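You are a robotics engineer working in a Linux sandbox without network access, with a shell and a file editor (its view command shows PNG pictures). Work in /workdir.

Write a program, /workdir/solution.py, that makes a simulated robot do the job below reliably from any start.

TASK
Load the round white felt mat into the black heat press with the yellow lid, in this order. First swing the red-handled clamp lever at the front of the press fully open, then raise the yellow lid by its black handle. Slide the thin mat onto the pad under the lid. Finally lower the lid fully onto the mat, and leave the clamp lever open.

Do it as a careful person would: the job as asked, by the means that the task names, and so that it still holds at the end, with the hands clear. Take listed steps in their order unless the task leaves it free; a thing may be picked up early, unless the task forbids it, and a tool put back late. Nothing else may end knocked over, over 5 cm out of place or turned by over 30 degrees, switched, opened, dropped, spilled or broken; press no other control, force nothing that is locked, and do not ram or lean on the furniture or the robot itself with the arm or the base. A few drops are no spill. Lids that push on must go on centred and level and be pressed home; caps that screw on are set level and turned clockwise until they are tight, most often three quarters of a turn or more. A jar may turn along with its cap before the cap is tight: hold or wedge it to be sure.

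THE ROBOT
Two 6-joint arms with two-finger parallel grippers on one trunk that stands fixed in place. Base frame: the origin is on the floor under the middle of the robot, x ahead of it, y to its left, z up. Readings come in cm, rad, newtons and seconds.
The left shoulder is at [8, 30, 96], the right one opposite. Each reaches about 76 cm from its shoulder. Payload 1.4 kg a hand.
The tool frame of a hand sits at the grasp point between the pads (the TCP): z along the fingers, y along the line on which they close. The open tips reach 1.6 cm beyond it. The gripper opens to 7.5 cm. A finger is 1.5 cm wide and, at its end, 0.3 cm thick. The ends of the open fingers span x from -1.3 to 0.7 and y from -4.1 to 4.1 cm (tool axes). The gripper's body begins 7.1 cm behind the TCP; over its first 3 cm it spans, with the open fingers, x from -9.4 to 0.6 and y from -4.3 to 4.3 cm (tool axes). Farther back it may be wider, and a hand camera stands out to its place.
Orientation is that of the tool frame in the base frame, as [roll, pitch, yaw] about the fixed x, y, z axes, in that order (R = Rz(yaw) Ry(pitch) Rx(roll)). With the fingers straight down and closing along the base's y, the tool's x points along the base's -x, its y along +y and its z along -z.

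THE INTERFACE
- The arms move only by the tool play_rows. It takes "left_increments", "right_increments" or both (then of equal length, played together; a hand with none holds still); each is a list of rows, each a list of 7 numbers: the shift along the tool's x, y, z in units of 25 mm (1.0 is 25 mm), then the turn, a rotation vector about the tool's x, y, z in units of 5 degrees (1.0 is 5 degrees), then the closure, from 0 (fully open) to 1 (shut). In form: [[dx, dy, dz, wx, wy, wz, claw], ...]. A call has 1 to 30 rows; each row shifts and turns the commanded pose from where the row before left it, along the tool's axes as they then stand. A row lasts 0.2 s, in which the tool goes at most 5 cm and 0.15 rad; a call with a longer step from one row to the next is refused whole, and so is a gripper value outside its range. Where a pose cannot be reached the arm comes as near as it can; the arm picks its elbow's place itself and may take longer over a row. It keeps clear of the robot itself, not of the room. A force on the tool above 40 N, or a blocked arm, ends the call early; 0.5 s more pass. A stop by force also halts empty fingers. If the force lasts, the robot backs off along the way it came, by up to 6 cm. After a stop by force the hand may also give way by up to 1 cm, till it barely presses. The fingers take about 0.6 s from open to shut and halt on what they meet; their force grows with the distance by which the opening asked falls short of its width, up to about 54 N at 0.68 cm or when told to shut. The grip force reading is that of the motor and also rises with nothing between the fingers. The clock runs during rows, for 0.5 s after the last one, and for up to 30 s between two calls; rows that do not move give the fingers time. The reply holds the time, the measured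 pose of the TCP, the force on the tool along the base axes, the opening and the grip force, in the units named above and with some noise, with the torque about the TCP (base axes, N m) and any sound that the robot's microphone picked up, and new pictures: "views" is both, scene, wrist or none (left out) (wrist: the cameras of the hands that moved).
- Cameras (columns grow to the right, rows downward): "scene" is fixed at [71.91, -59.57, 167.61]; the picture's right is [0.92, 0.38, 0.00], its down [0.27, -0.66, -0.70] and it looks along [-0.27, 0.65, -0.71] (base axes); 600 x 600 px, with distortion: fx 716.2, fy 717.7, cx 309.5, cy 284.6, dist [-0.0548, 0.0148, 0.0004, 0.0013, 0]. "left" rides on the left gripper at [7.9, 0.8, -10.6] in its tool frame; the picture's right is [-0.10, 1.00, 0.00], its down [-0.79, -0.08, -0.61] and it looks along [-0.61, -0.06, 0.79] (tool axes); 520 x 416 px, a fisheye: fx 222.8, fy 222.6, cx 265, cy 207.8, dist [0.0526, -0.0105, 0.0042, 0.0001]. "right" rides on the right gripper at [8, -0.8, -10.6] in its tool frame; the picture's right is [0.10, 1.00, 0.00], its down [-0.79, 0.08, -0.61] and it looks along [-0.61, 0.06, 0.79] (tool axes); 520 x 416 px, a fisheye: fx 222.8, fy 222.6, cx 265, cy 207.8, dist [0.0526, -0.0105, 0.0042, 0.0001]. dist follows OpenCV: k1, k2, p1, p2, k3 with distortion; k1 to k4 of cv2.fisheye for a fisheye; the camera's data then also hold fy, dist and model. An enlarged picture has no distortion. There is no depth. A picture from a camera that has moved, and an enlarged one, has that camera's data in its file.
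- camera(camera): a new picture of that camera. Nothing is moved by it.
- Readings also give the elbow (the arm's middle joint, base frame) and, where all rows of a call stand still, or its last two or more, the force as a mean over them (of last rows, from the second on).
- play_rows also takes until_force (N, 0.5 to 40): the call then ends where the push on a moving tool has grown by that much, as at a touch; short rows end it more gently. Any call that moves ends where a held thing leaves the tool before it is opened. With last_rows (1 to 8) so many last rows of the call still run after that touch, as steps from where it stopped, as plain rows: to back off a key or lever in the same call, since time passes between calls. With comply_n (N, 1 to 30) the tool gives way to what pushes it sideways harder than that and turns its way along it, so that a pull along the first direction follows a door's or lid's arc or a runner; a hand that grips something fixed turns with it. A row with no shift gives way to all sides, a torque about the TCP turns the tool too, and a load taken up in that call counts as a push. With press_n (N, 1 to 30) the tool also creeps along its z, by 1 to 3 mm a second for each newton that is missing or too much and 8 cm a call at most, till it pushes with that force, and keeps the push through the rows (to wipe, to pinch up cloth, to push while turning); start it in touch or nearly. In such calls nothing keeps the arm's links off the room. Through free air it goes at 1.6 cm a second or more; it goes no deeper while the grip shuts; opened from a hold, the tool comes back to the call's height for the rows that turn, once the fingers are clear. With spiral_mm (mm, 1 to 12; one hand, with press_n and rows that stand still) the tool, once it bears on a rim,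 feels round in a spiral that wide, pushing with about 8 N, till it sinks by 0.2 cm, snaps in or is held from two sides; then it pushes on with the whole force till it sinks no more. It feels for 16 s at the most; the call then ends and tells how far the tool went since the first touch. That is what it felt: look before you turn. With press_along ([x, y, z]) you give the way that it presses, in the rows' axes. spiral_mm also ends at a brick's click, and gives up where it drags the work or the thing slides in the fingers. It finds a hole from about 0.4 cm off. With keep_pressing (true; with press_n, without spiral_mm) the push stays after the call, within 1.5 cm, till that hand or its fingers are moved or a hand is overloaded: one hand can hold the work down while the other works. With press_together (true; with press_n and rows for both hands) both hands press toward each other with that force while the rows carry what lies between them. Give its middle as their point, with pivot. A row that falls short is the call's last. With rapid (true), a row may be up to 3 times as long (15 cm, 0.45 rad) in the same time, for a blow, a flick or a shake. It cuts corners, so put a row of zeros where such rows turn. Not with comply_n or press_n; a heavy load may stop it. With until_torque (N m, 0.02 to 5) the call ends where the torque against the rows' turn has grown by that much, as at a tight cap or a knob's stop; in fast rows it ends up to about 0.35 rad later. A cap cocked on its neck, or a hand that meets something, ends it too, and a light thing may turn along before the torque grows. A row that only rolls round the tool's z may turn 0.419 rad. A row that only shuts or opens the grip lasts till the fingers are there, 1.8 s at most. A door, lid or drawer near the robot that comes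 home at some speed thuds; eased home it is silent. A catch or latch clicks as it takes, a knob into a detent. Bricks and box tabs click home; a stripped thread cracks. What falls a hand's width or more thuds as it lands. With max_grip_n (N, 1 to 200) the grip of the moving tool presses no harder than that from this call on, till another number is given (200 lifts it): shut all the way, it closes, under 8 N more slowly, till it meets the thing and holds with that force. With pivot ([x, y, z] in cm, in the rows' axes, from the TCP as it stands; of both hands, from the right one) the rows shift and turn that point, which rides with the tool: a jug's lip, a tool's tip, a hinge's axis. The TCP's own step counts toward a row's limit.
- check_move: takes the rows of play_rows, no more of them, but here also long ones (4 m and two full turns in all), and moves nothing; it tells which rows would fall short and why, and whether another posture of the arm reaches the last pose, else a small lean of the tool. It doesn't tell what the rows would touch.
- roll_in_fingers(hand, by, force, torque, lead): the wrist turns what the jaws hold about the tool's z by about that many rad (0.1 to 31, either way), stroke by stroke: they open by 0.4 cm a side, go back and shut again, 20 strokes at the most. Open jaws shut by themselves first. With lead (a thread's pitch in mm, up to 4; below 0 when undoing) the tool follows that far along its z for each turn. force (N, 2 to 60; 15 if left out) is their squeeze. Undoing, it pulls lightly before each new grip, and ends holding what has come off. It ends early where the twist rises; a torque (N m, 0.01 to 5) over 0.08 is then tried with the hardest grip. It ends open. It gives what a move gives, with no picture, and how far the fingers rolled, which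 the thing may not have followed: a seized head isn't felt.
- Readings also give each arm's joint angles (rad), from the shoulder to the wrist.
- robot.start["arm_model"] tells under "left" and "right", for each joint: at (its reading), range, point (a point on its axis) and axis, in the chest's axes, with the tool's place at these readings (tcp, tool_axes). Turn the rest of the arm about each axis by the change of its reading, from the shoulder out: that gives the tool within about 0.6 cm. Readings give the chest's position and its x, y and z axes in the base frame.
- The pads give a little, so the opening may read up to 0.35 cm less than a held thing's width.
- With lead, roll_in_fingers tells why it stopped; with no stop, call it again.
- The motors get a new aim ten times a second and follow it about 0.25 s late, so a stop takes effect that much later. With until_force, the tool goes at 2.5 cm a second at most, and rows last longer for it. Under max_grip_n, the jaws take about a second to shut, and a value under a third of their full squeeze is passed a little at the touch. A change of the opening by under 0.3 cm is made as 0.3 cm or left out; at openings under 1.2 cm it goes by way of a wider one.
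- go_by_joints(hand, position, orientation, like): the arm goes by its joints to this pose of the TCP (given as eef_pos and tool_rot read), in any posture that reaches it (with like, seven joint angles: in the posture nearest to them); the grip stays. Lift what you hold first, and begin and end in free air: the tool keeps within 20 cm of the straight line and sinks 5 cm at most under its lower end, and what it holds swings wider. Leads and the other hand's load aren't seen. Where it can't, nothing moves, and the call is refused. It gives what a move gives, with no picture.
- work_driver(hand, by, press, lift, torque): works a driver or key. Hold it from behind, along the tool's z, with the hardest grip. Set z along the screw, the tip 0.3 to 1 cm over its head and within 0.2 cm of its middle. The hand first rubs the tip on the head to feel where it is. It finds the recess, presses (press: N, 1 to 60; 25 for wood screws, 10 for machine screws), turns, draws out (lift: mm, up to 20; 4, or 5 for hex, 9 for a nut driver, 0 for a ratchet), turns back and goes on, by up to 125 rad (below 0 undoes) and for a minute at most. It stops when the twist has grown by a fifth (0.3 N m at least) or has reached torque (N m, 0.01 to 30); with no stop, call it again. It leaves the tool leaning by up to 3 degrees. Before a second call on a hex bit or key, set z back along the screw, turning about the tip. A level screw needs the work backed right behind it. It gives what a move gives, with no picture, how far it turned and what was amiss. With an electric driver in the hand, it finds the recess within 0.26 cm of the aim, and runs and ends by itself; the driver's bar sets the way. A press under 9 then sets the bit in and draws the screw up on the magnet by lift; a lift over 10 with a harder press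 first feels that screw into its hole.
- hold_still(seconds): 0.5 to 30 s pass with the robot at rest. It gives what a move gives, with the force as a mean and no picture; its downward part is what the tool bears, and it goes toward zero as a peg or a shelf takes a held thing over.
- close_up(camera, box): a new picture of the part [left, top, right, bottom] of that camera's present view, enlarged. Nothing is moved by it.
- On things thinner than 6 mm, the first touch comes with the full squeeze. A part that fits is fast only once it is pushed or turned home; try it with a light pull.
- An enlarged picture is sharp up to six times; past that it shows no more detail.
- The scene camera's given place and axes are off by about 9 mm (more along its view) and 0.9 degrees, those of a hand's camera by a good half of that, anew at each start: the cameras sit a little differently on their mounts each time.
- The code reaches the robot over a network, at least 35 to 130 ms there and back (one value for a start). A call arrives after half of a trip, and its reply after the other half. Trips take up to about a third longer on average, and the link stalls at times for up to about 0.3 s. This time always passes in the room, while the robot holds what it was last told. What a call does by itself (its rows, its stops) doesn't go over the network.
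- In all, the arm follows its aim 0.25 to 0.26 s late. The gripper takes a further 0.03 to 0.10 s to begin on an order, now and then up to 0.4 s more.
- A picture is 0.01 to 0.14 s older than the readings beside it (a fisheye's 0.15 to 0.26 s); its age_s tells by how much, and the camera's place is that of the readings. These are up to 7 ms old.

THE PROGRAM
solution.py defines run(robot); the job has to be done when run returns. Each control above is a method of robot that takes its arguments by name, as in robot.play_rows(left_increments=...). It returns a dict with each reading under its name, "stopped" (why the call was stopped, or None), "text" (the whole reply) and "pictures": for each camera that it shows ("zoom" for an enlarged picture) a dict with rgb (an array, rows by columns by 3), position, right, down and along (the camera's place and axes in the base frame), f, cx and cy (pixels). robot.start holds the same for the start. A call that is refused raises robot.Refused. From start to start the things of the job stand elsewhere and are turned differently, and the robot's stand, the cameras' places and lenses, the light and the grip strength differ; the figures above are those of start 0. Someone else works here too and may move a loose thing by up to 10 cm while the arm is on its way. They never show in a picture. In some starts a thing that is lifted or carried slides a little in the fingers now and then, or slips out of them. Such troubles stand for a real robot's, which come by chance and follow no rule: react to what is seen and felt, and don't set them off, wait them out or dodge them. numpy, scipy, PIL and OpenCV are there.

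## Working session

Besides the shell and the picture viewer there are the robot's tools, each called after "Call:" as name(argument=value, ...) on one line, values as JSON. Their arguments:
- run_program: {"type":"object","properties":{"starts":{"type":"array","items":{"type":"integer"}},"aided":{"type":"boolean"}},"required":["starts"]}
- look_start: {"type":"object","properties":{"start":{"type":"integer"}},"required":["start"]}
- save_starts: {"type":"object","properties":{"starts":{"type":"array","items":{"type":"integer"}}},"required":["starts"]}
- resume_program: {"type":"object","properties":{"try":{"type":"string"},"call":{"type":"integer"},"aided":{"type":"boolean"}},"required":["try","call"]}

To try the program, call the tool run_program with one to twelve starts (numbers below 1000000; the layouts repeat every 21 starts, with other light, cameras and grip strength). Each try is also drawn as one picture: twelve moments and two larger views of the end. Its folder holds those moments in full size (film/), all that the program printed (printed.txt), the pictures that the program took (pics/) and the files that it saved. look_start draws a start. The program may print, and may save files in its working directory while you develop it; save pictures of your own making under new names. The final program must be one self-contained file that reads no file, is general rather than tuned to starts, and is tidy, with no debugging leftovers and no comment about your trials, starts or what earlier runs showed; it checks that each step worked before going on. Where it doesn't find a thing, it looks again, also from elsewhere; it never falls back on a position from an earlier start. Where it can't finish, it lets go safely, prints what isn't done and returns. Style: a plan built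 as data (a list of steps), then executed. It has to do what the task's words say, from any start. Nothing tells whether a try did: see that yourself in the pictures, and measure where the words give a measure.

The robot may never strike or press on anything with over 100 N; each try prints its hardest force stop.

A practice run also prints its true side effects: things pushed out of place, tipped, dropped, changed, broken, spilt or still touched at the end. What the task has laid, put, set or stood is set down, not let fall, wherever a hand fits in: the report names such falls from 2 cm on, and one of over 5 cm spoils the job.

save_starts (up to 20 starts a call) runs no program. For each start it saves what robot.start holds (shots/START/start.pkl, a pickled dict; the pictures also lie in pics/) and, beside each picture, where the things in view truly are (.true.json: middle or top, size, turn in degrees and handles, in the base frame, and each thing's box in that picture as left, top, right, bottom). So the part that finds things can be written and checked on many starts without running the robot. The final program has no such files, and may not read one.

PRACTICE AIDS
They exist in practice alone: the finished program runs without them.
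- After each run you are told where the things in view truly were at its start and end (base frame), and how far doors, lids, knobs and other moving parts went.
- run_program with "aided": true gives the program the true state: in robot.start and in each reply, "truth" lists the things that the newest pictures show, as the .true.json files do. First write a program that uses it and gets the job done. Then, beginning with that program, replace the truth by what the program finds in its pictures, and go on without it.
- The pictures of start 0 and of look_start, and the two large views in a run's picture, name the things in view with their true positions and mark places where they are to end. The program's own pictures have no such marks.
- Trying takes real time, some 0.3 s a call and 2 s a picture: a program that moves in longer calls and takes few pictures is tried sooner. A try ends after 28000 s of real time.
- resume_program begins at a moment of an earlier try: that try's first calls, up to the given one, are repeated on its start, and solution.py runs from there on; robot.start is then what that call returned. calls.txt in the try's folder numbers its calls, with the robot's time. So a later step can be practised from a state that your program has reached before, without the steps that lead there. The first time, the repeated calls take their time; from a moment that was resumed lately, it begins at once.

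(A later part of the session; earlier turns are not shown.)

View /workdir/m0.png

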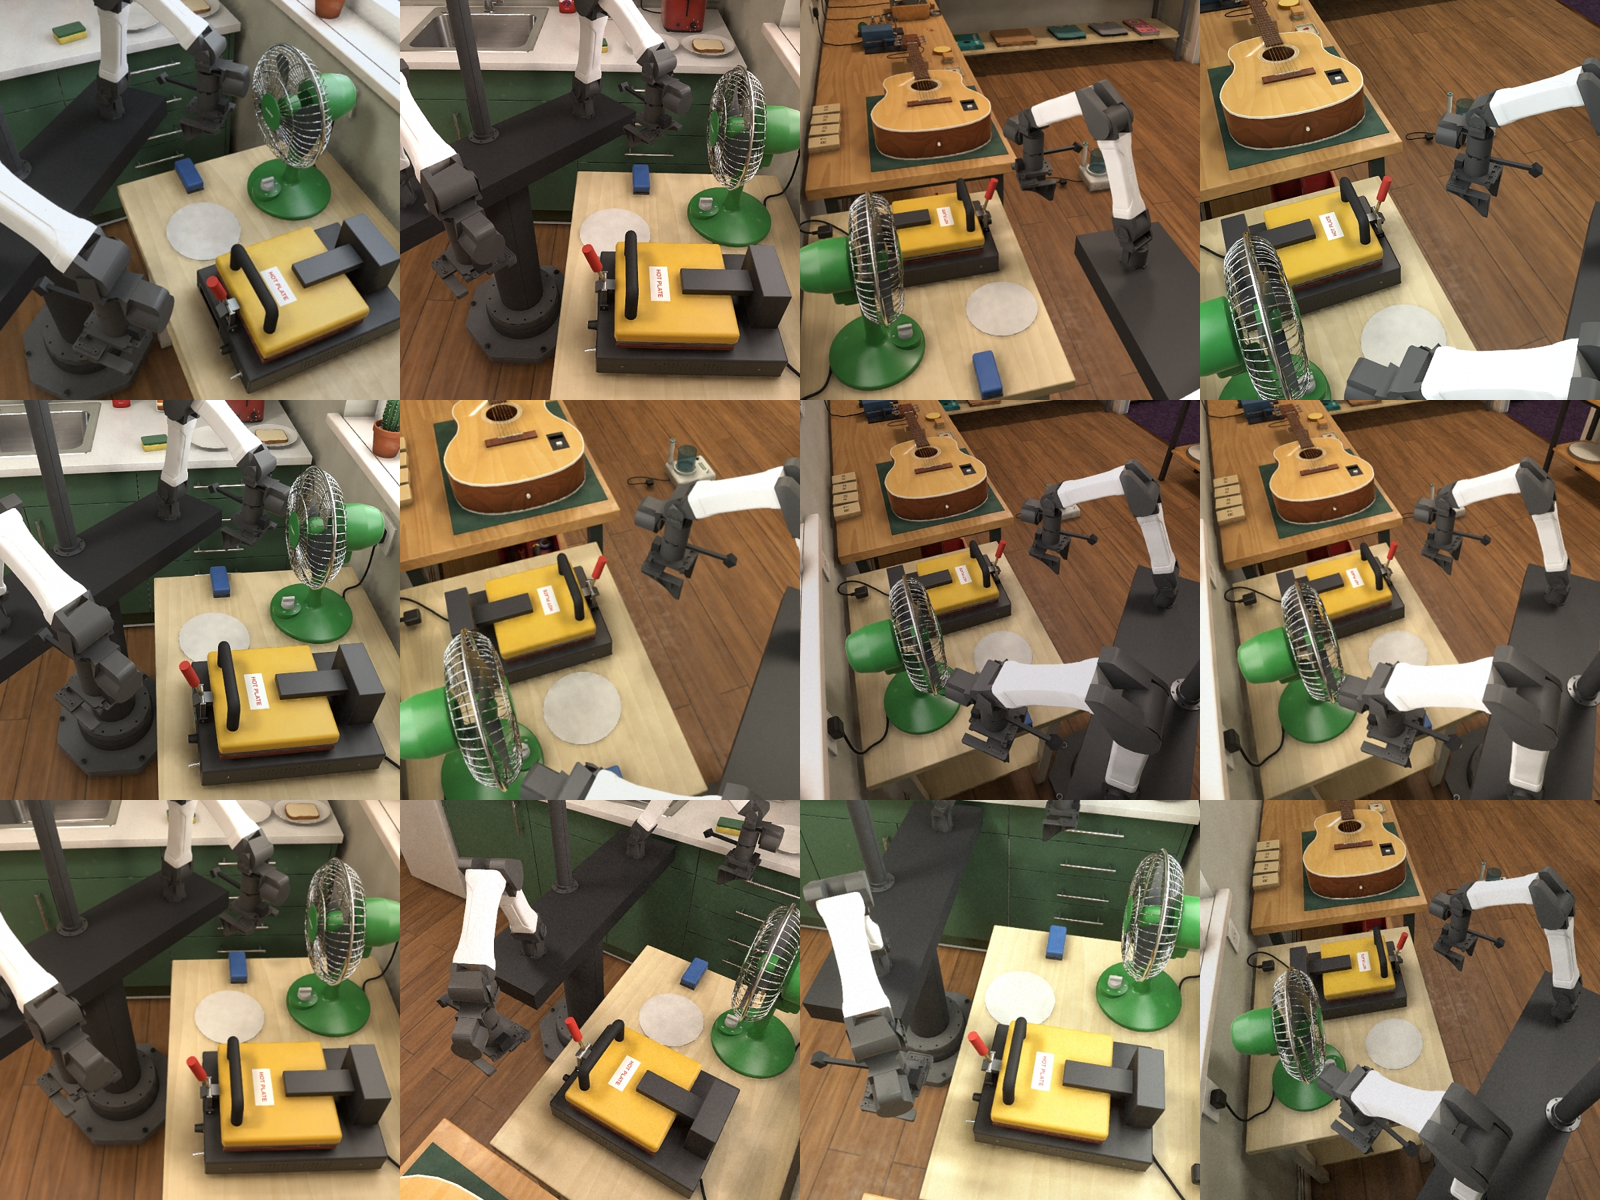

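View /workdir/m1.png

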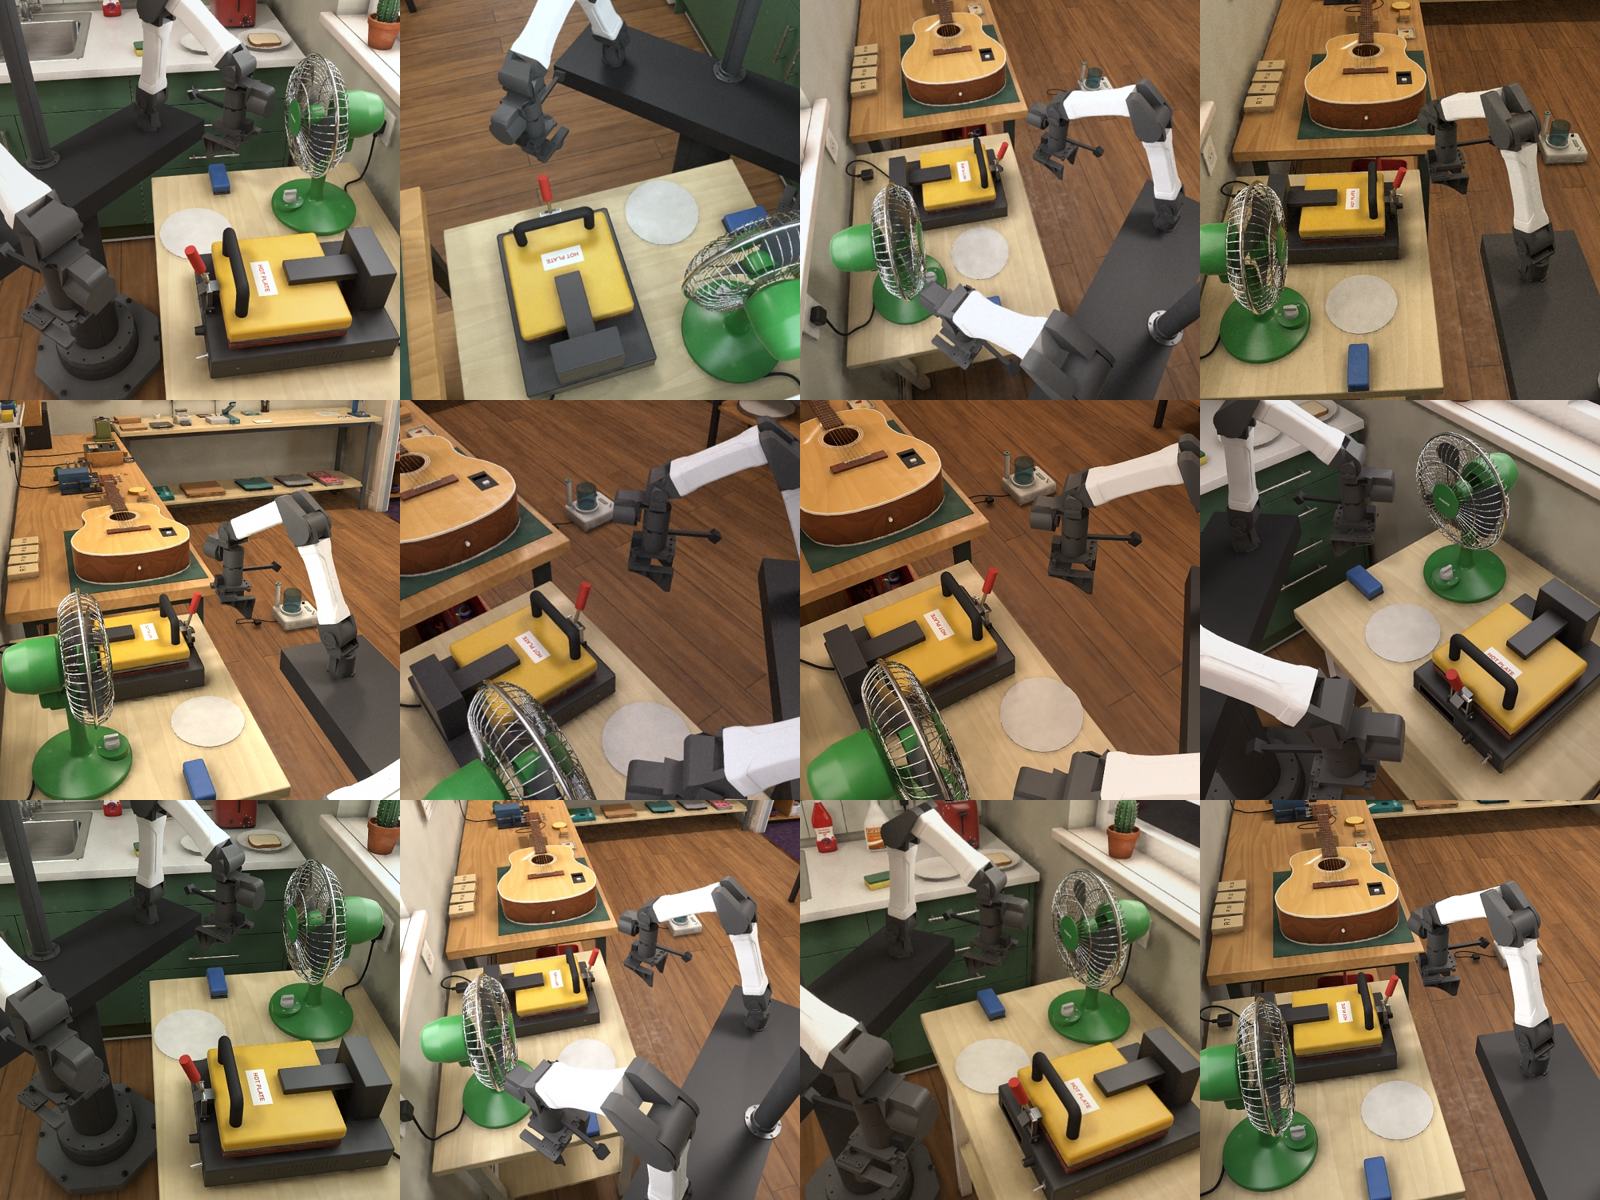

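```bash
mkdir -p /workdir/dev && cd /workdir && cat > dev/base.py <<'E'
import numpy as np, cv2, pickle, json
from scipy.spatial.transform import Rotation as Rot

def unit(v):
    v=np.asarray(v,float); return v/np.linalg.norm(v)
def rv(v): return Rot.from_rotvec(np.asarray(v,float)).as_matrix()
def logr(R): return Rot.from_matrix(R).as_rotvec()
def rpy(a): return Rot.from_euler('xyz',a).as_matrix()
def to_rpy(R): return Rot.from_matrix(R).as_euler('xyz')
def frame(z,y):
    z=unit(z); y=unit(np.asarray(y,float)-z*np.dot(y,z)); return np.column_stack([np.cross(y,z),y,z])
def axis_rot(a,t):
    K=np.array([[0,-a[2],a[1]],[a[2],0,-a[0]],[-a[1],a[0],0]])
    return np.eye(3)+np.sin(t)*K+(1-np.cos(t))*K@K

class Kin:
    def __init__(s,start,side):
        m=start['arm_model'][side]; C=np.array(start['chest axes']).T; c=np.array(start['chest position'])
        k=[i for i,a in enumerate(m['axis']) if np.linalg.norm(a)>0.5]; s.k=k
        s.at=np.array(m['at'])[k]; s.lim=np.array(m['range'])[k]
        s.pt=np.array(m['point'])[k]@C.T+c; s.ax=np.array([unit(a) for a in np.array(m['axis'])[k]@C.T])
        s.p0=C@np.array(m['tcp'])+c; U,_,V=np.linalg.svd(C@np.array(m['tool_axes']).T); s.R0=U@V
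    def fk(s,q,full=False):
        R=np.eye(3); t=np.zeros(3); P=[];A=[]
        for i in range(6):
            P.append(R@s.pt[i]+t); A.append(R@s.ax[i])
            Ri=axis_rot(s.ax[i],q[i]-s.at[i]); t=t+R@(s.pt[i]-Ri@s.pt[i]); R=R@Ri
        p=R@s.p0+t; Rt=R@s.R0
        return (p,Rt,np.array(P),np.array(A)) if full else (p,Rt)
    def ik(s,p,R,q,margin=0.0,it=60):
        q=np.array(q,float); lo=s.lim[:,0]+margin; hi=s.lim[:,1]-margin
        for _ in range(it):
            pc,Rc,P,A=s.fk(q,True)
            e=np.r_[p-pc,20*logr(R@Rc.T)]
            if np.linalg.norm(e)<0.02: break
            J=np.vstack([np.cross(A,pc-P).T,20*A.T])
            d=J.T@np.linalg.solve(J@J.T+1.0*np.eye(6),e)
            q=np.clip(q+d*min(1,0.4/max(abs(d).max(),1e-9)),lo,hi)
        pc,Rc=s.fk(q)
        return q,np.linalg.norm(np.r_[p-pc,20*logr(R@Rc.T)])

class Cam:
    def __init__(s,d):
        s.rgb=d.get('rgb'); s.p=np.array(d['position'],float)
        U,_,V=np.linalg.svd(np.column_stack([d['right'],d['down'],d['along']])); s.R=U@V
        s.K=np.array([[d['f'],0,d['cx']],[0,d.get('fy',d['f']),d['cy']],[0,0,1.]])
        s.model=d.get('model'); s.dist=np.array(d.get('dist',[0,0,0,0,0]),float)
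    def proj(s,X):
        Y=(np.atleast_2d(X)-s.p)@s.R
        if s.model=='fisheye':
            r=np.hypot(Y[:,0],Y[:,1])+1e-12; t=np.arctan2(r,Y[:,2]); k=s.dist
            td=t*(1+k[0]*t**2+k[1]*t**4+k[2]*t**6+k[3]*t**8); xy=Y[:,:2]*(td/r)[:,None]
        else:
            x=Y[:,0]/Y[:,2]; y=Y[:,1]/Y[:,2]; r2=x*x+y*y; k1,k2,p1,p2,k3=s.dist
            g=1+k1*r2+k2*r2**2+k3*r2**3
            xy=np.c_[x*g+2*p1*x*y+p2*(r2+2*x*x),y*g+p1*(r2+2*y*y)+2*p2*x*y]
        return xy*[s.K[0,0],s.K[1,1]]+s.K[:2,2]
    def rays(s,uv):
        uv=np.atleast_2d(np.asarray(uv,float)); xy=(uv-s.K[:2,2])/[s.K[0,0],s.K[1,1]]
        if s.model=='fisheye':
            td=np.hypot(xy[:,0],xy[:,1])+1e-12; t=td.copy(); k=s.dist
            for _ in range(8): t=td/(1+k[0]*t**2+k[1]*t**4+k[2]*t**6+k[3]*t**8)
            Y=np.c_[xy*(np.sin(t)/td)[:,None],np.cos(t)]
        else:
            n=cv2.undistortPoints(uv.reshape(-1,1,2),s.K,s.dist).reshape(-1,2)
            Y=np.c_[n,np.ones(len(n))]; Y/=np.linalg.norm(Y,axis=1)[:,None]
        return Y@s.R.T
    def on_z(s,uv,z):
        r=s.rays(uv); return s.p+r*((z-s.p[2])/r[:,2])[:,None]

def load(s):
    d=pickle.load(open(f'/workdir/shots/{s}/start.pkl','rb')); T={}
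    for c in ['scene','left','right']:
        for t in json.load(open(f'/workdir/shots/{s}/pics/000_{c}.true.json'))['things']: T.setdefault(t['name'],t)
    return d,T
def press_frame(T):
    h=T['heat press']; a=np.radians(h['yaw']+90); u=np.array([np.cos(a),np.sin(a),0]); v=np.array([-u[1],u[0],0])
    o=np.array(h['centre'])-3*u; o[2]=h['foot_top_z'][0]
    return o,np.column_stack([u,v,[0,0,1]])
E
cat > solution.py <<'E'
import numpy as np, pickle
def run(robot):
    print(robot.start['truth'])
    for box in ([170,330,320,480],[170,440,320,590],[300,330,600,590],[250,280,400,430]):
        robot.close_up(camera='scene',box=box)
    def show(r): print(r['text'],'\n----')
    r=robot.play_rows(right_increments=[[0,0,-1,0,0,0,0]]*4); show(r)
    for i in range(3):
        r=robot.play_rows(right_increments=[[0,0,0,0,0,0,0]]*1); print(r['right_eef_pos'],r['right_tool_rot'],r['time_s'])
    for i in range(3):
        r=robot.play_rows(right_increments=[[0,0,0.4,0,0,0,0]]*1); print(r['right_eef_pos'],r['right_tool_rot'],r['time_s'])
    for i in range(6):
        r=robot.play_rows(right_increments=[[0.08,0,0,0,0,0,0]]*1); print(r['right_eef_pos'],r['right_tool_rot'],r['time_s'])
    r=robot.check_move(right_increments=[[-20,0,0,0,0,0,0]]*1); show(r)
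    print(r.keys())
    r=robot.hold_still(seconds=1); show(r)
    r=robot.play_rows(right_increments=[[0,0,0,0,0,0,1]]*1,views='wrist'); show(r)
E
```

```text
(no output)
```

Call:
run_program(starts=[1], aided=true)

```text
start 1: the program ran to its end; ended at 15 s after 20 calls; force stops 0; side effects: none; picture: runs/003_start1/film.png
truly, at the start (base frame, cm): heat press clamp lever middle [60.5, -14.4, 95.8], turned to -0.0 degrees (shut 0.0, open 65.0); heat press lid middle [70.7, -4.3, 89.9], turned to -0.0 degrees (shut 0.0, open 65.0); felt slipmat middle [46.4, 4.7, 80.1], turned -46.0 degrees; heat press pad top [70.7, -4.2, 87.2], turned -45.0 degrees; board wiper middle [37.5, 23.3, 81.5], turned 135.0 degrees; heat press temperature knob middle [63.3, -18.0, 83.7], turned to -0.0 degrees (shut -135.0, open 135.0); desk fan speed dial middle [57.6, 25.1, 84.7], turned to 0.0 degrees (shut 0.0, open 120.0); sprung clamp tongue middle [61.9, -13.1, 90.0], slid to 0.22 (shut 0.0, open 0.5); heat press switch middle [66.7, -21.7, 83.1], turned to -18.0 degrees (shut -18.0, open 18.0); desk fan middle [62.6, 30.0, 99.9], turned -45.0 degrees; desk fan vanes middle [59.6, 27.1, 106.5], turned to 0.0 degrees (shut 0.0, open 180.0); fan cord middle [67.1, 45.6, 83.8]; fan plug middle [68.5, 50.1, 97.0], turned -45.0 degrees; heat press middle [72.8, -2.1, 88.0], turned -45.0 degrees
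truly, at the end (base frame, cm): heat press clamp lever middle [60.5, -14.4, 95.8], turned to -0.0 degrees (shut 0.0, open 65.0); heat press lid middle [70.7, -4.3, 89.9], turned to -0.0 degrees (shut 0.0, open 65.0); felt slipmat middle [46.4, 4.7, 80.1], turned -46.0 degrees; heat press pad top [70.7, -4.2, 87.2], turned -45.0 degrees; board wiper middle [37.5, 23.3, 81.5], turned 135.0 degrees; desk fan speed dial middle [57.6, 25.1, 84.7], turned to 0.0 degrees (shut 0.0, open 120.0); sprung clamp tongue middle [61.9, -13.1, 90.0], slid to 0.22 (shut 0.0, open 0.5); heat press temperature knob middle [63.3, -18.0, 83.7], turned to -0.0 degrees (shut -135.0, open 135.0); heat press switch middle [66.7, -21.7, 83.1], turned to -18.0 degrees (shut -18.0, open 18.0); desk fan middle [62.6, 30.0, 99.9], turned -45.0 degrees; desk fan vanes middle [59.6, 27.1, 106.5], turned to 0.0 degrees (shut 0.0, open 180.0); fan cord middle [67.1, 45.6, 83.8]; fan plug middle [68.5, 50.1, 97.0], turned -45.0 degrees
truly, parts that move: heat press clamp lever turns from 0 (shut) to 65 (open) degrees: -0 at the start, -0 to -0 on the way, -0 at the end; heat press lid turns from 0 (shut) to 65 (open) degrees: -0 at the start, -0 to -0 on the way, -0 at the end; heat press temperature knob turns from -135 (shut) to 135 (open) degrees: -0 at the start, -0 to -0 on the way, -0 at the end; desk fan speed dial turns from 0 (shut) to 120 (open) degrees: 0 at the start, 0 to 0 on the way, 0 at the end; sprung clamp tongue slides from 0 (shut) to 5 (open) mm: 2.2 at the start, 2.2 to 2.2 on the way, 2.2 at the end; heat press switch turns from -18 (shut) to 18 (open) degrees: -18 at the start, -18 to -18 on the way, -18 at the end; desk fan vanes turns from 0 (shut) to 180 (open) degrees: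 0 at the start, 0 to 0 on the way, 0 at the end
1.0]] 
----
[39.67, -29.95, 98.05] [-3.135, -0.011, -3.129] 2.7
[39.67, -29.95, 98.05] [-3.135, -0.011, -3.129] 3.6
[39.67, -29.95, 98.06] [-3.135, -0.011, -3.129] 4.4
[39.81, -29.96, 97.4] [-3.134, -0.005, -3.131] 5.2
[39.75, -29.94, 96.26] [-3.135, -0.009, -3.131] 6.1
[39.71, -29.99, 95.32] [-3.135, -0.009, -3.131] 6.9
[39.56, -29.98, 95.25] [-3.135, -0.01, -3.131] 7.7
[39.29, -29.96, 95.31] [-3.135, -0.01, -3.131] 8.6
[39.13, -29.96, 95.37] [-3.135, -0.01, -3.131] 9.4
[38.93, -29.96, 95.3] [-3.135, -0.009, -3.131] 10.2
[38.79, -29.93, 95.21] [-3.135, -0.009, -3.129] 11.1
[38.54, -29.96, 95.31] [-3.135, -0.009, -3.129] 11.9
right hand would fall short: row 1 (row 1: joint 4 at its end (1 is at the shoulder); short by 41.1 cm and 0.0 rad; no clear posture reaches the last pose from here) 
----
dict_keys(['stopped', 'text', 'right hand would fall short', 'truth', 'pictures'])
time_s: 13.6
left_eef_pos: [30.59, 29.97, 88.58]
left_tool_rot: [3.135, 0.004, 3.131]
left_force: [-0.4, -0.7, 0.1]
left_mean force: [-0.12, 0.01, 0.02]
left_torque: [-0.04, 0.04, 0.02]
left_finger_gap: 7.51
left_gripper_force: 0.0
left_joint angles: [0.007, 0.134, 0.0, 2.063, 0.941, 1.578, -0.003]
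left_elbow: [11.61, 29.99, 122.2]
right_eef_pos: [38.54, -29.96, 95.31]
right_tool_rot: [-3.135, -0.009, -3.129]
right_force: [3.9, 0.3, 1.9]
right_mean force: [4.03, 0.01, 0.81]
right_torque: [0.0, 0.03, 0.01]
right_finger_gap: 7.51
right_gripper_force: 0.1
right_joint angles: [0.005, 0.386, 0.0, 1.471, 1.293, 1.578, -0.005]
right_elbow: [17.89, -29.91, 120.49]
chest position: [-0.0, -0.01, 95.99]
chest axes: [[1.0, 0.0, 0.0], [0.0, 1.0, 0.0], [0.0, 0.0, 1.0]] 
----
time_s: 14.9
left_eef_pos: [30.59, 29.97, 88.58]
left_tool_rot: [3.135, 0.004, 3.131]
left_force: [0.4, -0.6, 0.3]
left_mean force: [0.15, -0.12, -0.04]
left_torque: [-0.02, 0.03, 0.0]
left_finger_gap: 7.51
left_gripper_force: 0.0
left_joint angles: [0.007, 0.134, 0.0, 2.063, 0.941, 1.578, -0.003]
left_elbow: [11.61, 29.99, 122.2]
right_eef_pos: [38.51, -29.99, 95.26]
right_tool_rot: [-3.135, -0.007, -3.131]
right_force: [5.2, 0.2, 2.0]
right_mean force: [5.53, 0.35, 1.61]
right_torque: [-0.02, 0.06, -0.03]
right_finger_gap: 0.0
right_gripper_force: 37.6
right_joint angles: [0.005, 0.382, 0.0, 1.478, 1.288, 1.578, -0.005]
right_elbow: [17.89, -29.91, 120.49]
right joints allow a turn about the tool's z of: [2.094, -2.094]
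chest position: [-0.0, -0.01, 95.99]
chest axes: [[1.0, 0.0, 0.0], [0.0, 1.0, 0.0], [0.0, 0.0, 1.0]] 
----
```

```bash
cd /workdir && ls -R runs/003_start1 | head -60; cat runs/003_start1/calls.txt | cut -c1-200; sed -n 2,25p runs/003_start1/printed.txt | cut -c1-200; cat runs/003_start1/pics/*zoom*.json | head -c 900
```

```text
runs/003_start1:
calls.txt
film
film.png
pics
printed.txt
solution.py

runs/003_start1/film:
00_0s.png
01_0s.png
02_5s.png
03_5s.png
04_5s.png
05_5s.png
06_11s.png
07_11s.png
08_11s.png
09_11s.png
10_15s.png
11_15s.png

runs/003_start1/pics:
000_left.json
000_left.png
000_right.json
000_right.png
000_scene.json
000_scene.png
001_zoom.json
001_zoom.png
002_zoom.json
002_zoom.png
003_zoom.json
003_zoom.png
004_zoom.json
004_zoom.png
022_right.json
022_right.png
1 0.1 s close_up
2 0.2 s close_up
3 0.3 s close_up
4 0.5 s close_up
5 1.9 s play_rows
6 2.7 s play_rows
7 3.6 s play_rows
8 4.4 s play_rows
9 5.2 s play_rows
10 6.1 s play_rows
11 6.9 s play_rows
12 7.7 s play_rows
13 8.6 s play_rows
14 9.4 s play_rows
15 10.2 s play_rows
16 11.1 s play_rows
17 11.9 s play_rows
18 12.0 s check_move
19 13.6 s hold_still
20 14.9 s play_rows
time_s: 1.9
left_eef_pos: [30.59, 29.97, 88.58]
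left_tool_rot: [3.135, 0.004, 3.131]
left_force: [0.5, -0.8, 0.2]
left_torque: [0.0, -0.01, 0.01]
left_finger_gap: 7.51
left_gripper_force: 0.1
left_joint angles: [0.007, 0.134, 0.0, 2.063, 0.941, 1.578, -0.003]
left_elbow: [11.61, 29.99, 122.2]
right_eef_pos: [39.64, -30.0, 97.97]
right_tool_rot: [-3.135, -0.012, -3.131]
right_force: [-5.8, 0.5, -4.1]
right_torque: [-0.01, -0.04, -0.06]
right_finger_gap: 7.51
right_gripper_force: 0.0
right_joint angles: [0.003, 0.438, 0.0, 1.292, 1.424, 1.578, -0.005]
right_elbow: [19.21, -29.88, 119.9]
right joints allow a turn about the tool's z of: [2.094, -2.094]
chest position: [-0.0, -0.01, 95.99]
chest axes: [[1.0, 0.0, 0.0], [0.0, 1.0, 0.0], [0.0, 0.0, 1.0]] 
----
[39.67, -29.95, 98.05] [-3.135, -0.011, -3.129] 2.7
[39.67, -29.95, 98.05] [-3.135, -0.011, -3.129] 3.6
[39.67, -29.95, 98.06] [-3.135, -0.011, -3.129] 4.4
{"position": [99.84, -48.9, 158.44], "right": [0.6915, 0.7223, 0.0], "down": [0.4657, -0.4459, -0.7644], "along": [-0.5522, 0.5286, -0.6447], "f": 2612.9, "cx": 558.3, "cy": -179.9, "age_s": 0.04}{"position": [99.84, -48.9, 158.44], "right": [0.6915, 0.7223, 0.0], "down": [0.4657, -0.4459, -0.7644], "along": [-0.5522, 0.5286, -0.6447], "f": 2574.6, "cx": 556.4, "cy": -608.2, "age_s": 0.036}{"position": [99.84, -48.9, 158.44], "right": [0.6915, 0.7223, 0.0], "down": [0.4657, -0.4459, -0.7644], "along": [-0.5522, 0.5286, -0.6447], "f": 1292.7, "cx": 19.1, "cy": -39.0, "age_s": 0.023}{"position": [99.84, -48.9, 158.44], "right": [0.6915, 0.7223, 0.0], "down": [0.4657, -0.4459, -0.7644], "along": [-0.5522, 0.5286, -0.6447], "f": 2624.9, "cx": 238.0, "cy": 18.9, "age_s": 0.053}
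```

```bash
cd /workdir && cat > dev/mont.py <<'E'
import sys
from PIL import Image, ImageDraw
def mont(files,out,cols=None,w=None):
    ims=[Image.open(f).convert('RGB') for f in files]
    if w: ims=[i.resize((w,int(i.height*w/i.width)),Image.LANCZOS) for i in ims]
    cols=cols or min(len(ims),3); W=max(i.width for i in ims); H=max(i.height for i in ims)
    M=Image.new('RGB',(W*cols,H*((len(ims)+cols-1)//cols)))
    for k,(i,f) in enumerate(zip(ims,files)):
        ImageDraw.Draw(i).text((2,2),f.split('/')[-1],fill=(0,255,255)); M.paste(i,((k%cols)*W,(k//cols)*H))
    M.save(out)
if __name__=='__main__':
    mont(sys.argv[3:],'/workdir/m.png',int(sys.argv[1]),int(sys.argv[2]))
E
python3 dev/mont.py 2 0 runs/003_start1/pics/00[1-4]_zoom.png; python3 -c "
from PIL import Image
print(Image.open('/workdir/m.png').size)"
```

```text
(1200, 1200)
```

View /workdir/m.png

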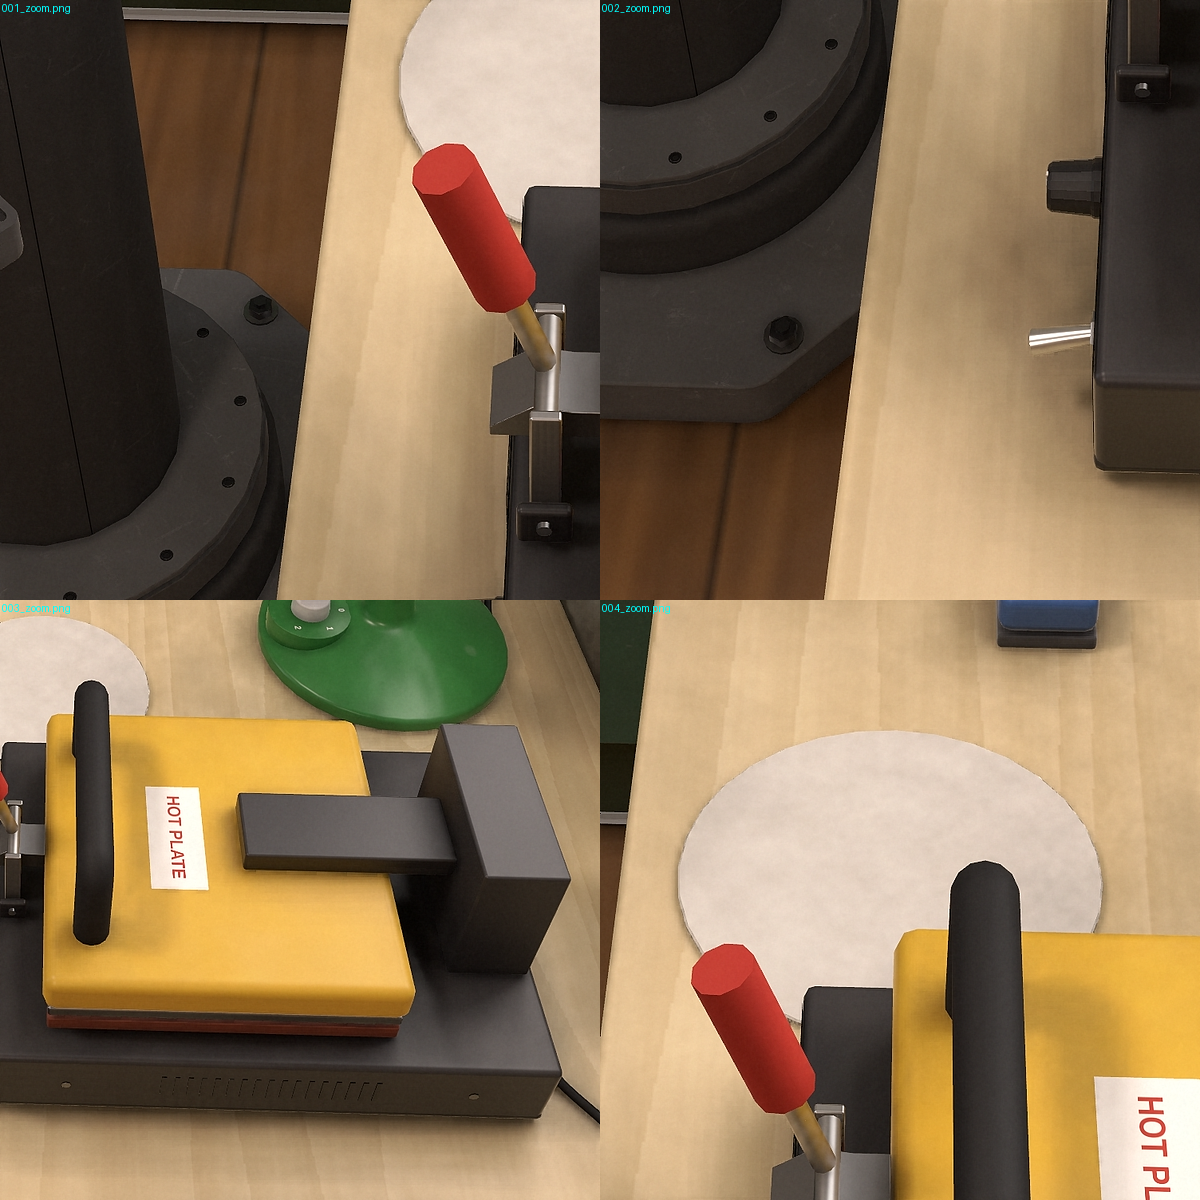

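```bash
cd /workdir && cat > dev/reach1.py <<'E'
from base import *
def tool(F,az,pitch,roll):
    a,p=np.radians([az,pitch]); z=np.array([np.cos(a)*np.cos(p),np.sin(a)*np.cos(p),-np.sin(p)]); y=np.array([-np.sin(a),np.cos(a),0])
    return F@frame(z,y)@rv([0,0,np.radians(roll)])
def solve(k,p,R):
    best=None
    a=np.arctan2(p[1]-k.pt[0][1],p[0]-k.pt[0][0])*k.ax[0][2]
    for q0 in ([a,.5,1.3,.3,1.57,0],[a,1,.5,0,1.57,0],[a,0,2.2,0,1.57,0]):
        q,e=k.ik(p,R,q0,0.05)
        if e<0.1: return q
    return None
if __name__=='__main__':
  for s in (0,1,12,2):
    d,T=load(s); o,F=press_frame(T); k=Kin(d,'right'); print('start',s,F.T@(k.pt[0]-o))
    for v in (4,):
      for roll in (90,-90):
        for pl in (-30,-15,0,15):
            ok=[]
            for th in range(0,66,5):
                t=np.radians(th); r=axis_rot([0,1,0],t)
                h=np.array([14,0,12])+r@[-22,v,5.2]
                R=F@r@tool(np.eye(3),-20,pl,roll)
                q=solve(k,o+F@h,R)
                if q is not None: ok.append(th)
            print(v,roll,pl,ok)
E
cd dev && python3 reach1.py
```

```text
start 0 [-58.92134083  27.58423553  11.91      ]
4 90 -30 [15, 20, 25, 30, 35, 40, 45, 50]
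4 90 -15 [5, 10, 15, 20, 25, 30, 35, 40, 45]
4 90 0 [0, 5, 10, 15, 20, 25, 30, 35]
4 90 15 [0, 5, 10, 15, 20, 25, 30]
4 -90 -30 [15, 20, 25, 30, 35, 40, 45, 50, 55]
4 -90 -15 [5, 10, 15, 20, 25, 30, 35, 40, 45]
4 -90 0 [0, 5, 10, 15, 20, 25, 30, 35, 40]
4 -90 15 [0, 5, 10, 15, 20, 25, 30]
start 1 [-63.97008325  27.49938272  11.9       ]
4 90 -30 [10, 15, 20, 25, 30, 35, 40, 45]
4 90 -15 [0, 5, 10, 15, 20, 25, 30, 35, 40]
4 90 0 [0, 5, 10, 15, 20, 25, 30]
4 90 15 [0, 5, 10, 15, 20, 25]
4 -90 -30 [10, 15, 20, 25, 30, 35, 40, 45, 50]
4 -90 -15 [0, 5, 10, 15, 20, 25, 30, 35, 40]
4 -90 0 [0, 5, 10, 15, 20, 25, 30, 35]
4 -90 15 [0, 5, 10, 15, 20, 25]
start 12 [-63.97008325  22.54963525  11.91      ]
4 90 -30 [15, 20, 25, 30, 35, 40, 45]
4 90 -15 [5, 10, 15, 20, 25, 30, 35, 40]
4 90 0 [0, 5, 10, 15, 20, 25, 30, 35]
4 90 15 [0, 5, 10, 15, 20, 25]
4 -90 -30 [15, 20, 25, 30, 35, 40, 45, 50]
4 -90 -15 [5, 10, 15, 20, 25, 30, 35, 40]
4 -90 0 [0, 5, 10, 15, 20, 25, 30, 35]
4 -90 15 [0, 5, 10, 15, 20, 25]
start 2 [-46.01  23.    11.91]
4 90 -30 [20, 25, 30, 35, 40, 45, 50, 55, 60, 65]
4 90 -15 [10, 15, 20, 25, 30, 35, 40, 45, 50, 55, 60]
4 90 0 [0, 5, 10, 15, 20, 25, 30, 35, 40, 45, 50]
4 90 15 [0, 5, 10, 15, 20, 25, 30, 35, 40]
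4 -90 -30 [25, 30, 35, 40, 45, 50, 55, 60, 65]
4 -90 -15 [15, 20, 25, 30, 35, 40, 45, 50, 55, 60]
4 -90 0 [0, 5, 10, 15, 20, 25, 30, 35, 40, 45, 50, 55]
4 -90 15 [0, 5, 10, 15, 20, 25, 30, 35, 40, 45]
```

```bash
cd /workdir && cat > dev/motion.py <<'E'

def tool(az,pitch,roll):
    a,p=np.radians([az,pitch]); z=np.array([np.cos(a)*np.cos(p),np.sin(a)*np.cos(p),-np.sin(p)]); y=np.array([-np.sin(a),np.cos(a),0])
    return frame(z,y)@rv([0,0,np.radians(roll)])

class Arm:
    def __init__(s,robot,side):
        s.robot=robot; s.side=side; s.kin=Kin(robot.start,side) if 'arm_model' in robot.start else pickle.loads(KINS[side]); s.read(robot.start)
        s.cp,s.cR=s.p.copy(),s.R.copy(); s.claw=float(np.clip(1-s.gap/7.5,0,1))
        s.q_cmd=s.q.copy()
    def read(s,r):
        s.last=r; k=s.side+'_'
        s.p=np.array(r[k+'eef_pos']); s.R=rpy(r[k+'tool_rot']); s.gap=r[k+'finger_gap']; s.f=np.array(r.get(k+'mean force',r[k+'force']))
        s.q=np.array(r[k+'joint angles'])[s.kin.k]; s.t=r['time_s']
    def play(s,poses,claw=None,**kw):
        if claw is not None: s.claw=claw
        r=None
        for i in range(0,len(poses),30):
            rows=[]; p,R=s.cp,s.cR
            for pn,Rn in poses[i:i+30]:
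                rows.append([float(x) for x in np.r_[R.T@(pn-p)/2.5,np.degrees(logr(R.T@Rn))/5,s.claw]]); p,R=pn,Rn
            k2=dict(kw)
            if i+30<len(poses): k2.pop('views',None)
            r=s.robot.play_rows(**{s.side+'_increments':rows},**k2); s.read(r); s.cp,s.cR=p,R
            if r['stopped']:
                print('STOPPED',r['stopped']); s.cp,s.cR=s.p.copy(),s.R.copy(); break
        return r
    def path(s,way,step=3.0,turn=0.12):
        out=[]; p0,R0=s.cp,s.cR
        for p,R in way:
            w=logr(R0.T@R); n=max(1,int(np.ceil(max(np.linalg.norm(p-p0)/step,np.linalg.norm(w)/turn))))
            out+=[(p0+(p-p0)*i/n,R0@rv(w*i/n)) for i in range(1,n+1)]; p0,R0=p,R
        return out
    def go(s,way,step=3.0,turn=0.12,claw=None,**kw):
        return s.play(s.path(way,step,turn),claw,**kw)
    def grip(s,claw,**kw):
        return s.play([(s.cp,s.cR)],claw,**kw)
    def solve(s,p,R,margin=0.04):
        k=s.kin; a=np.arctan2(p[1]-k.pt[0][1],p[0]-k.pt[0][0])*k.ax[0][2]
        for q0 in (s.q,[a,.5,1.3,.3,1.57,0],[a,1,.5,0,1.57,0],[a,0,2.2,0,1.57,0]):
            q,e=k.ik(p,R,q0,margin)
            if e<0.1: return q
        return None
    def joint_path(s,p,R):
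        q0=s.solve(s.cp,s.cR,0.0); q1=s.solve(p,R)
        if q0 is None: q0=s.q
        assert q1 is not None,'unreachable'
        n=max(2,int(abs(q1-q0).max()/0.05))
        a=s.kin.fk(q0); dp=s.cp-a[0]; dw=logr(s.cR@a[1].T)
        fine=[]
        for t in np.linspace(0,1,4*n+1)[1:]:
            pp,RR=s.kin.fk(q0+(q1-q0)*t); fine.append((pp+dp*(1-t),rv(dw*(1-t))@RR))
        out=[]; last=(s.cp,s.cR)
        for i,f in enumerate(fine):
            if i==len(fine)-1: out.append((p,R)); break
            nx=fine[i+1]
            if np.linalg.norm(nx[0]-last[0])>3.5 or np.linalg.norm(logr(last[1].T@nx[1]))>0.13: out.append(f); last=f
        return out
    def swing(s,p,R,claw=None,**kw):
        return s.play(s.joint_path(p,R),claw,**kw)
    def settle(s,p,R,n=2,**kw):
        for i in range(n):
            dp=p-s.p; dw=logr(R@s.R.T)
            if np.linalg.norm(dp)<0.15 and np.linalg.norm(dw)<0.015: break
            s.go([(s.cp+dp,rv(dw)@s.cR)],**kw)

class Dev:
    def __init__(s,robot,o=None,F=None):
        s.robot=robot; s.T={}; s.upd(robot.start); s.log=[]
        if o is None: o,F=press_frame(s.T)
        s.o,s.F=np.array(o),np.array(F)
    def upd(s,r):
        for t in r.get('truth',[]) or []: s.T[t['name']]=t
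    def W(s,x): return s.o+s.F@np.asarray(x,float)
    def L(s,x): return s.F.T@(np.asarray(x,float)-s.o)
    def pose(s,x,az,pitch,roll): return s.W(x),s.F@tool(az,pitch,roll)
    def state(s,a,tag='',pics=()):
        for c in pics:
            r=s.robot.camera(camera=c); s.upd(r)
            s.log.append(dict(tag=tag,cam=c,pic=r['pictures'][c],truth=dict(s.T),p=a.p,R=a.R,q=a.q,gap=a.gap)); pickle.dump(s.log,open('log.pkl','wb'))
        g=lambda n,k:s.T.get(n,{}).get(k)
        m=g('felt slipmat','centre')
        np.set_printoptions(precision=2,suppress=True)
        print(f'{tag}: t={a.t} p={s.L(a.p)} cmd={s.L(a.cp)} dR={np.degrees(s.F.T@logr(a.R@a.cR.T)).round(1)} gap={a.gap} f={(s.F.T@a.f).round(1)} q={a.q} | lever={g("heat press clamp lever","now")} lid={g("heat press lid","now")} mat={None if m is None else s.L(m)} tilt={g("felt slipmat","tilt")} size={g("felt slipmat","size")}',a.last.get('sound',''))
E
cat > dev/mk.sh <<'E'
#!/bin/bash
cd /workdir; cat dev/base.py dev/motion.py "$@" > solution.py
E
chmod +x dev/mk.sh
cat > dev/e1.py <<'E'

def lever_pt(a,r=12.5):
    t=np.radians(11.8+a); return np.array([-12.8-r*np.sin(t),0,7+r*np.cos(t)])
def lid_pt(th,v,du=0,dz=0):
    return np.array([14,0,12])+axis_rot([0,1,0],np.radians(th))@[-22+du,v,5.2+dz]
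def run(robot):
    D=Dev(robot); a=Arm(robot,'right'); st=lambda t,p=():D.state(a,t,p)
    a.go([(a.cp+[0,0,8],a.cR)]); st('up')
    a.swing(*D.pose([-27,2,30],-8,40,0)); st('look',['right'])
    P=D.pose(lever_pt(0)+[-5,0,5],0,45,0); a.go([P]); a.settle(*P); st('pre',['right'])
    P=D.pose(lever_pt(0),0,45,0); a.go([P],step=1.5); a.settle(*P); st('at',['right','scene'])
    a.grip(1,max_grip_n=15); st('grip')
    off=a.cp-P[0]
    for k in range(5):
        way=[D.pose(lever_pt(x),0,45-x*0.2,0) for x in np.linspace(k*14,k*14+14,4)[1:]]
        a.go([(p+off,R) for p,R in way],step=1.0); st('pull%d'%k,['scene'])
        print(a.last['text'] if k==4 else '')
    a.grip(0.3); st('rel',['scene','right'])
    a.go([(a.cp+D.F@[-5,0,5],a.cR)]); st('back',['scene','right'])
E
dev/mk.sh dev/e1.py
```

```text
(no output)
```

Call:
run_program(starts=[1], aided=true)

```text
start 1: the program ran to its end; ended at 28 s after 28 calls; force stops 0; side effects: none; picture: runs/004_start1/film.png
truly, at the start (base frame, cm): heat press clamp lever middle [60.5, -14.4, 95.8], turned to -0.0 degrees (shut 0.0, open 65.0); heat press lid middle [70.7, -4.3, 89.9], turned to -0.0 degrees (shut 0.0, open 65.0); felt slipmat middle [46.4, 4.7, 80.1], turned -46.0 degrees; heat press pad top [70.7, -4.2, 87.2], turned -45.0 degrees; board wiper middle [37.5, 23.3, 81.5], turned 135.0 degrees; heat press temperature knob middle [63.3, -18.0, 83.7], turned to -0.0 degrees (shut -135.0, open 135.0); desk fan speed dial middle [57.6, 25.1, 84.7], turned to 0.0 degrees (shut 0.0, open 120.0); sprung clamp tongue middle [61.9, -13.1, 90.0], slid to 0.22 (shut 0.0, open 0.5); heat press switch middle [66.7, -21.7, 83.1], turned to -18.0 degrees (shut -18.0, open 18.0);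 desk fan middle [62.6, 30.0, 99.9], turned -45.0 degrees; desk fan vanes middle [59.6, 27.1, 106.5], turned to 0.0 degrees (shut 0.0, open 180.0); fan cord middle [67.1, 45.6, 83.8]; fan plug middle [68.5, 50.1, 97.0], turned -45.0 degrees; heat press middle [72.8, -2.1, 88.0], turned -45.0 degrees
truly, at the end (base frame, cm): heat press clamp lever middle [55.5, -19.4, 89.3], turned to 65.0 degrees (shut 0.0, open 65.0); heat press lid middle [70.7, -4.3, 89.9], turned to -0.0 degrees (shut 0.0, open 65.0); felt slipmat middle [46.4, 4.7, 80.1], turned -46.0 degrees; heat press pad top [70.7, -4.2, 87.2], turned -45.0 degrees; board wiper middle [37.5, 23.3, 81.5], turned 135.0 degrees; sprung clamp tongue middle [61.8, -13.1, 90.2], slid to -0.0 (shut 0.0, open 0.5); heat press temperature knob middle [63.3, -18.0, 83.7], turned to -0.0 degrees (shut -135.0, open 135.0); heat press switch middle [66.7, -21.7, 83.1], turned to -18.0 degrees (shut -18.0, open 18.0); desk fan speed dial middle [57.6, 25.1, 84.7], turned to 0.0 degrees (shut 0.0, open 120.0); desk fan middle [62.6, 30.0, 99.9], turned -45.0 degrees; desk fan vanes middle [59.6, 27.1, 106.5], turned to 0.0 degrees (shut 0.0, open 180.0); heat press middle [72.8, -2.1, 88.0], turned -45.0 degrees; fan cord middle [67.1, 45.6, 83.8]; fan plug middle [68.5, 50.1, 97.0], turned -45.0 degrees
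truly, parts that move: heat press clamp lever turns from 0 (shut) to 65 (open) degrees: -0 at the start, -0 to 65 on the way, 65 at the end; heat press lid turns from 0 (shut) to 65 (open) degrees: -0 at the start, -0 to -0 on the way, -0 at the end; heat press temperature knob turns from -135 (shut) to 135 (open) degrees: -0 at the start, -0 to -0 on the way, -0 at the end; desk fan speed dial turns from 0 (shut) to 120 (open) degrees: 0 at the start, 0 to 0 on the way, 0 at the end; sprung clamp tongue slides from 0 (shut) to 5 (open) mm: 2.2 at the start, -0 to 2.8 on the way, -0 at the end; heat press switch turns from -18 (shut) to 18 (open) degrees: -18 at the start, -18 to -18 on the way, -18 at the end; desk fan vanes turns from 0 (shut) to 180 (open) degrees: 0 at the start, 0 to 0 on the way, 0 at the end
7  0.78  1.17 -0.45] | lever=-0.0 lid=-0.0 mat=[-10.86  23.48   0.1 ] tilt=0 size=[17.4, 17.4, 0.3] 
pull0: t=16.5 p=[-15.6   -0.44  19.14] cmd=[-17.89  -0.08  17.97] dR=[-2.5 -4.6  1.2] gap=2.04 f=[ 9.7 -4.7  0.9] q=[ 0.16  0.57  1.26  0.5   1.09 -0.46] | lever=0.3 lid=-0.0 mat=[-10.86  23.48   0.1 ] tilt=0 size=[17.4, 17.4, 0.3] 

pull1: t=18.4 p=[-16.78  -0.47  18.71] cmd=[-20.45  -0.08  16.32] dR=[-4.1 -7.7  2.2] gap=2.04 f=[14.2 -5.   1.3] q=[ 0.12  0.47  1.49  0.26  1.03 -0.47] | lever=5.5 lid=-0.0 mat=[-10.86  23.48   0.1 ] tilt=0 size=[17.4, 17.4, 0.3] 

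pull2: t=20.4 p=[-21.71  -0.35  15.49] cmd=[-22.53  -0.08  14.1 ] dR=[-0.7 -2.6  0.4] gap=2.0 f=[ 2.2 -1.8  2.2] q=[ 0.05  0.38  1.71  0.21  0.98 -0.48] | lever=34.1 lid=-0.0 mat=[-10.86  23.48   0.1 ] tilt=0 size=[17.4, 17.4, 0.3] 

pull3: t=22.4 p=[-23.82  -0.19  12.09] cmd=[-24.02  -0.08  11.44] dR=[-0.  -1.   0.1] gap=2.0 f=[ 0.8 -1.8  2. ] q=[ 0.01  0.37  1.89  0.05  0.94 -0.49] | lever=53.1 lid=-0.0 mat=[-10.86  23.48   0.1 ] tilt=0 size=[17.4, 17.4, 0.3] 

pull4: t=24.4 p=[-24.66  -0.27   9.57] cmd=[-24.82  -0.08   8.5 ] dR=[-0.5 -0.7  0.2] gap=2.0 f=[-2.5  2.5  4.8] q=[-0.01  0.39  2.   -0.13  0.91 -0.48] | lever=65.0 lid=-0.0 mat=[-10.86  23.48   0.1 ] tilt=0 size=[17.4, 17.4, 0.3] 
time_s: 24.4
left_eef_pos: [30.59, 29.97, 88.58]
left_tool_rot: [3.135, 0.004, 3.131]
left_force: [0.5, 0.5, -0.2]
left_torque: [0.02, -0.02, -0.01]
left_finger_gap: 7.51
left_gripper_force: 0.1
left_joint angles: [0.005, 0.134, 0.0, 2.063, 0.941, 1.578, -0.003]
left_elbow: [11.61, 29.99, 122.2]
right_eef_pos: [53.43, -21.85, 89.57]
right_tool_rot: [-3.124, 1.042, -2.337]
right_force: [-3.6, 0.0, 4.8]
right_torque: [-0.11, 0.06, -0.02]
right_finger_gap: 2.0
right_gripper_force: 10.2
right_joint angles: [-0.01, 0.391, 0.0, 2.002, -0.127, 0.908, -0.485]
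right_elbow: [18.1, -30.11, 120.42]
right joints allow a turn about the tool's z of: [2.618, -1.571]
chest position: [-0.01, -0.01, 95.99]
chest axes: [[1.0, 0.0, 0.0002], [0.0, 1.0, 0.0], [-0.0002, 0.0, 1.0]]
rel: t=25.9 p=[-24.67  -0.28   9.61] cmd=[-24.82  -0.08   8.5 ] dR=[-0.5 -0.7  0.2] gap=5.29 f=[0.2 0.2 0.6] q=[-0.01  0.39  2.   -0.13  0.91 -0.48] | lever=65.0 lid=-0.0 mat=[-10.86  23.48   0.1 ] tilt=0 size=[17.4, 17.4, 0.3] 
back: t=27.4 p=[-29.58  -0.28  13.28] cmd=[-29.82  -0.08  13.5 ] dR=[-0.  -0.  -0.1] gap=5.29 f=[ 3.3 -5.3 -0.9] q=[-0.11  0.21  2.05  0.07  0.84 -0.57] | lever=65.0 lid=-0.0 mat=[-10.86  23.48   0.1 ] tilt=0 size=[17.4, 17.4, 0.3]
```

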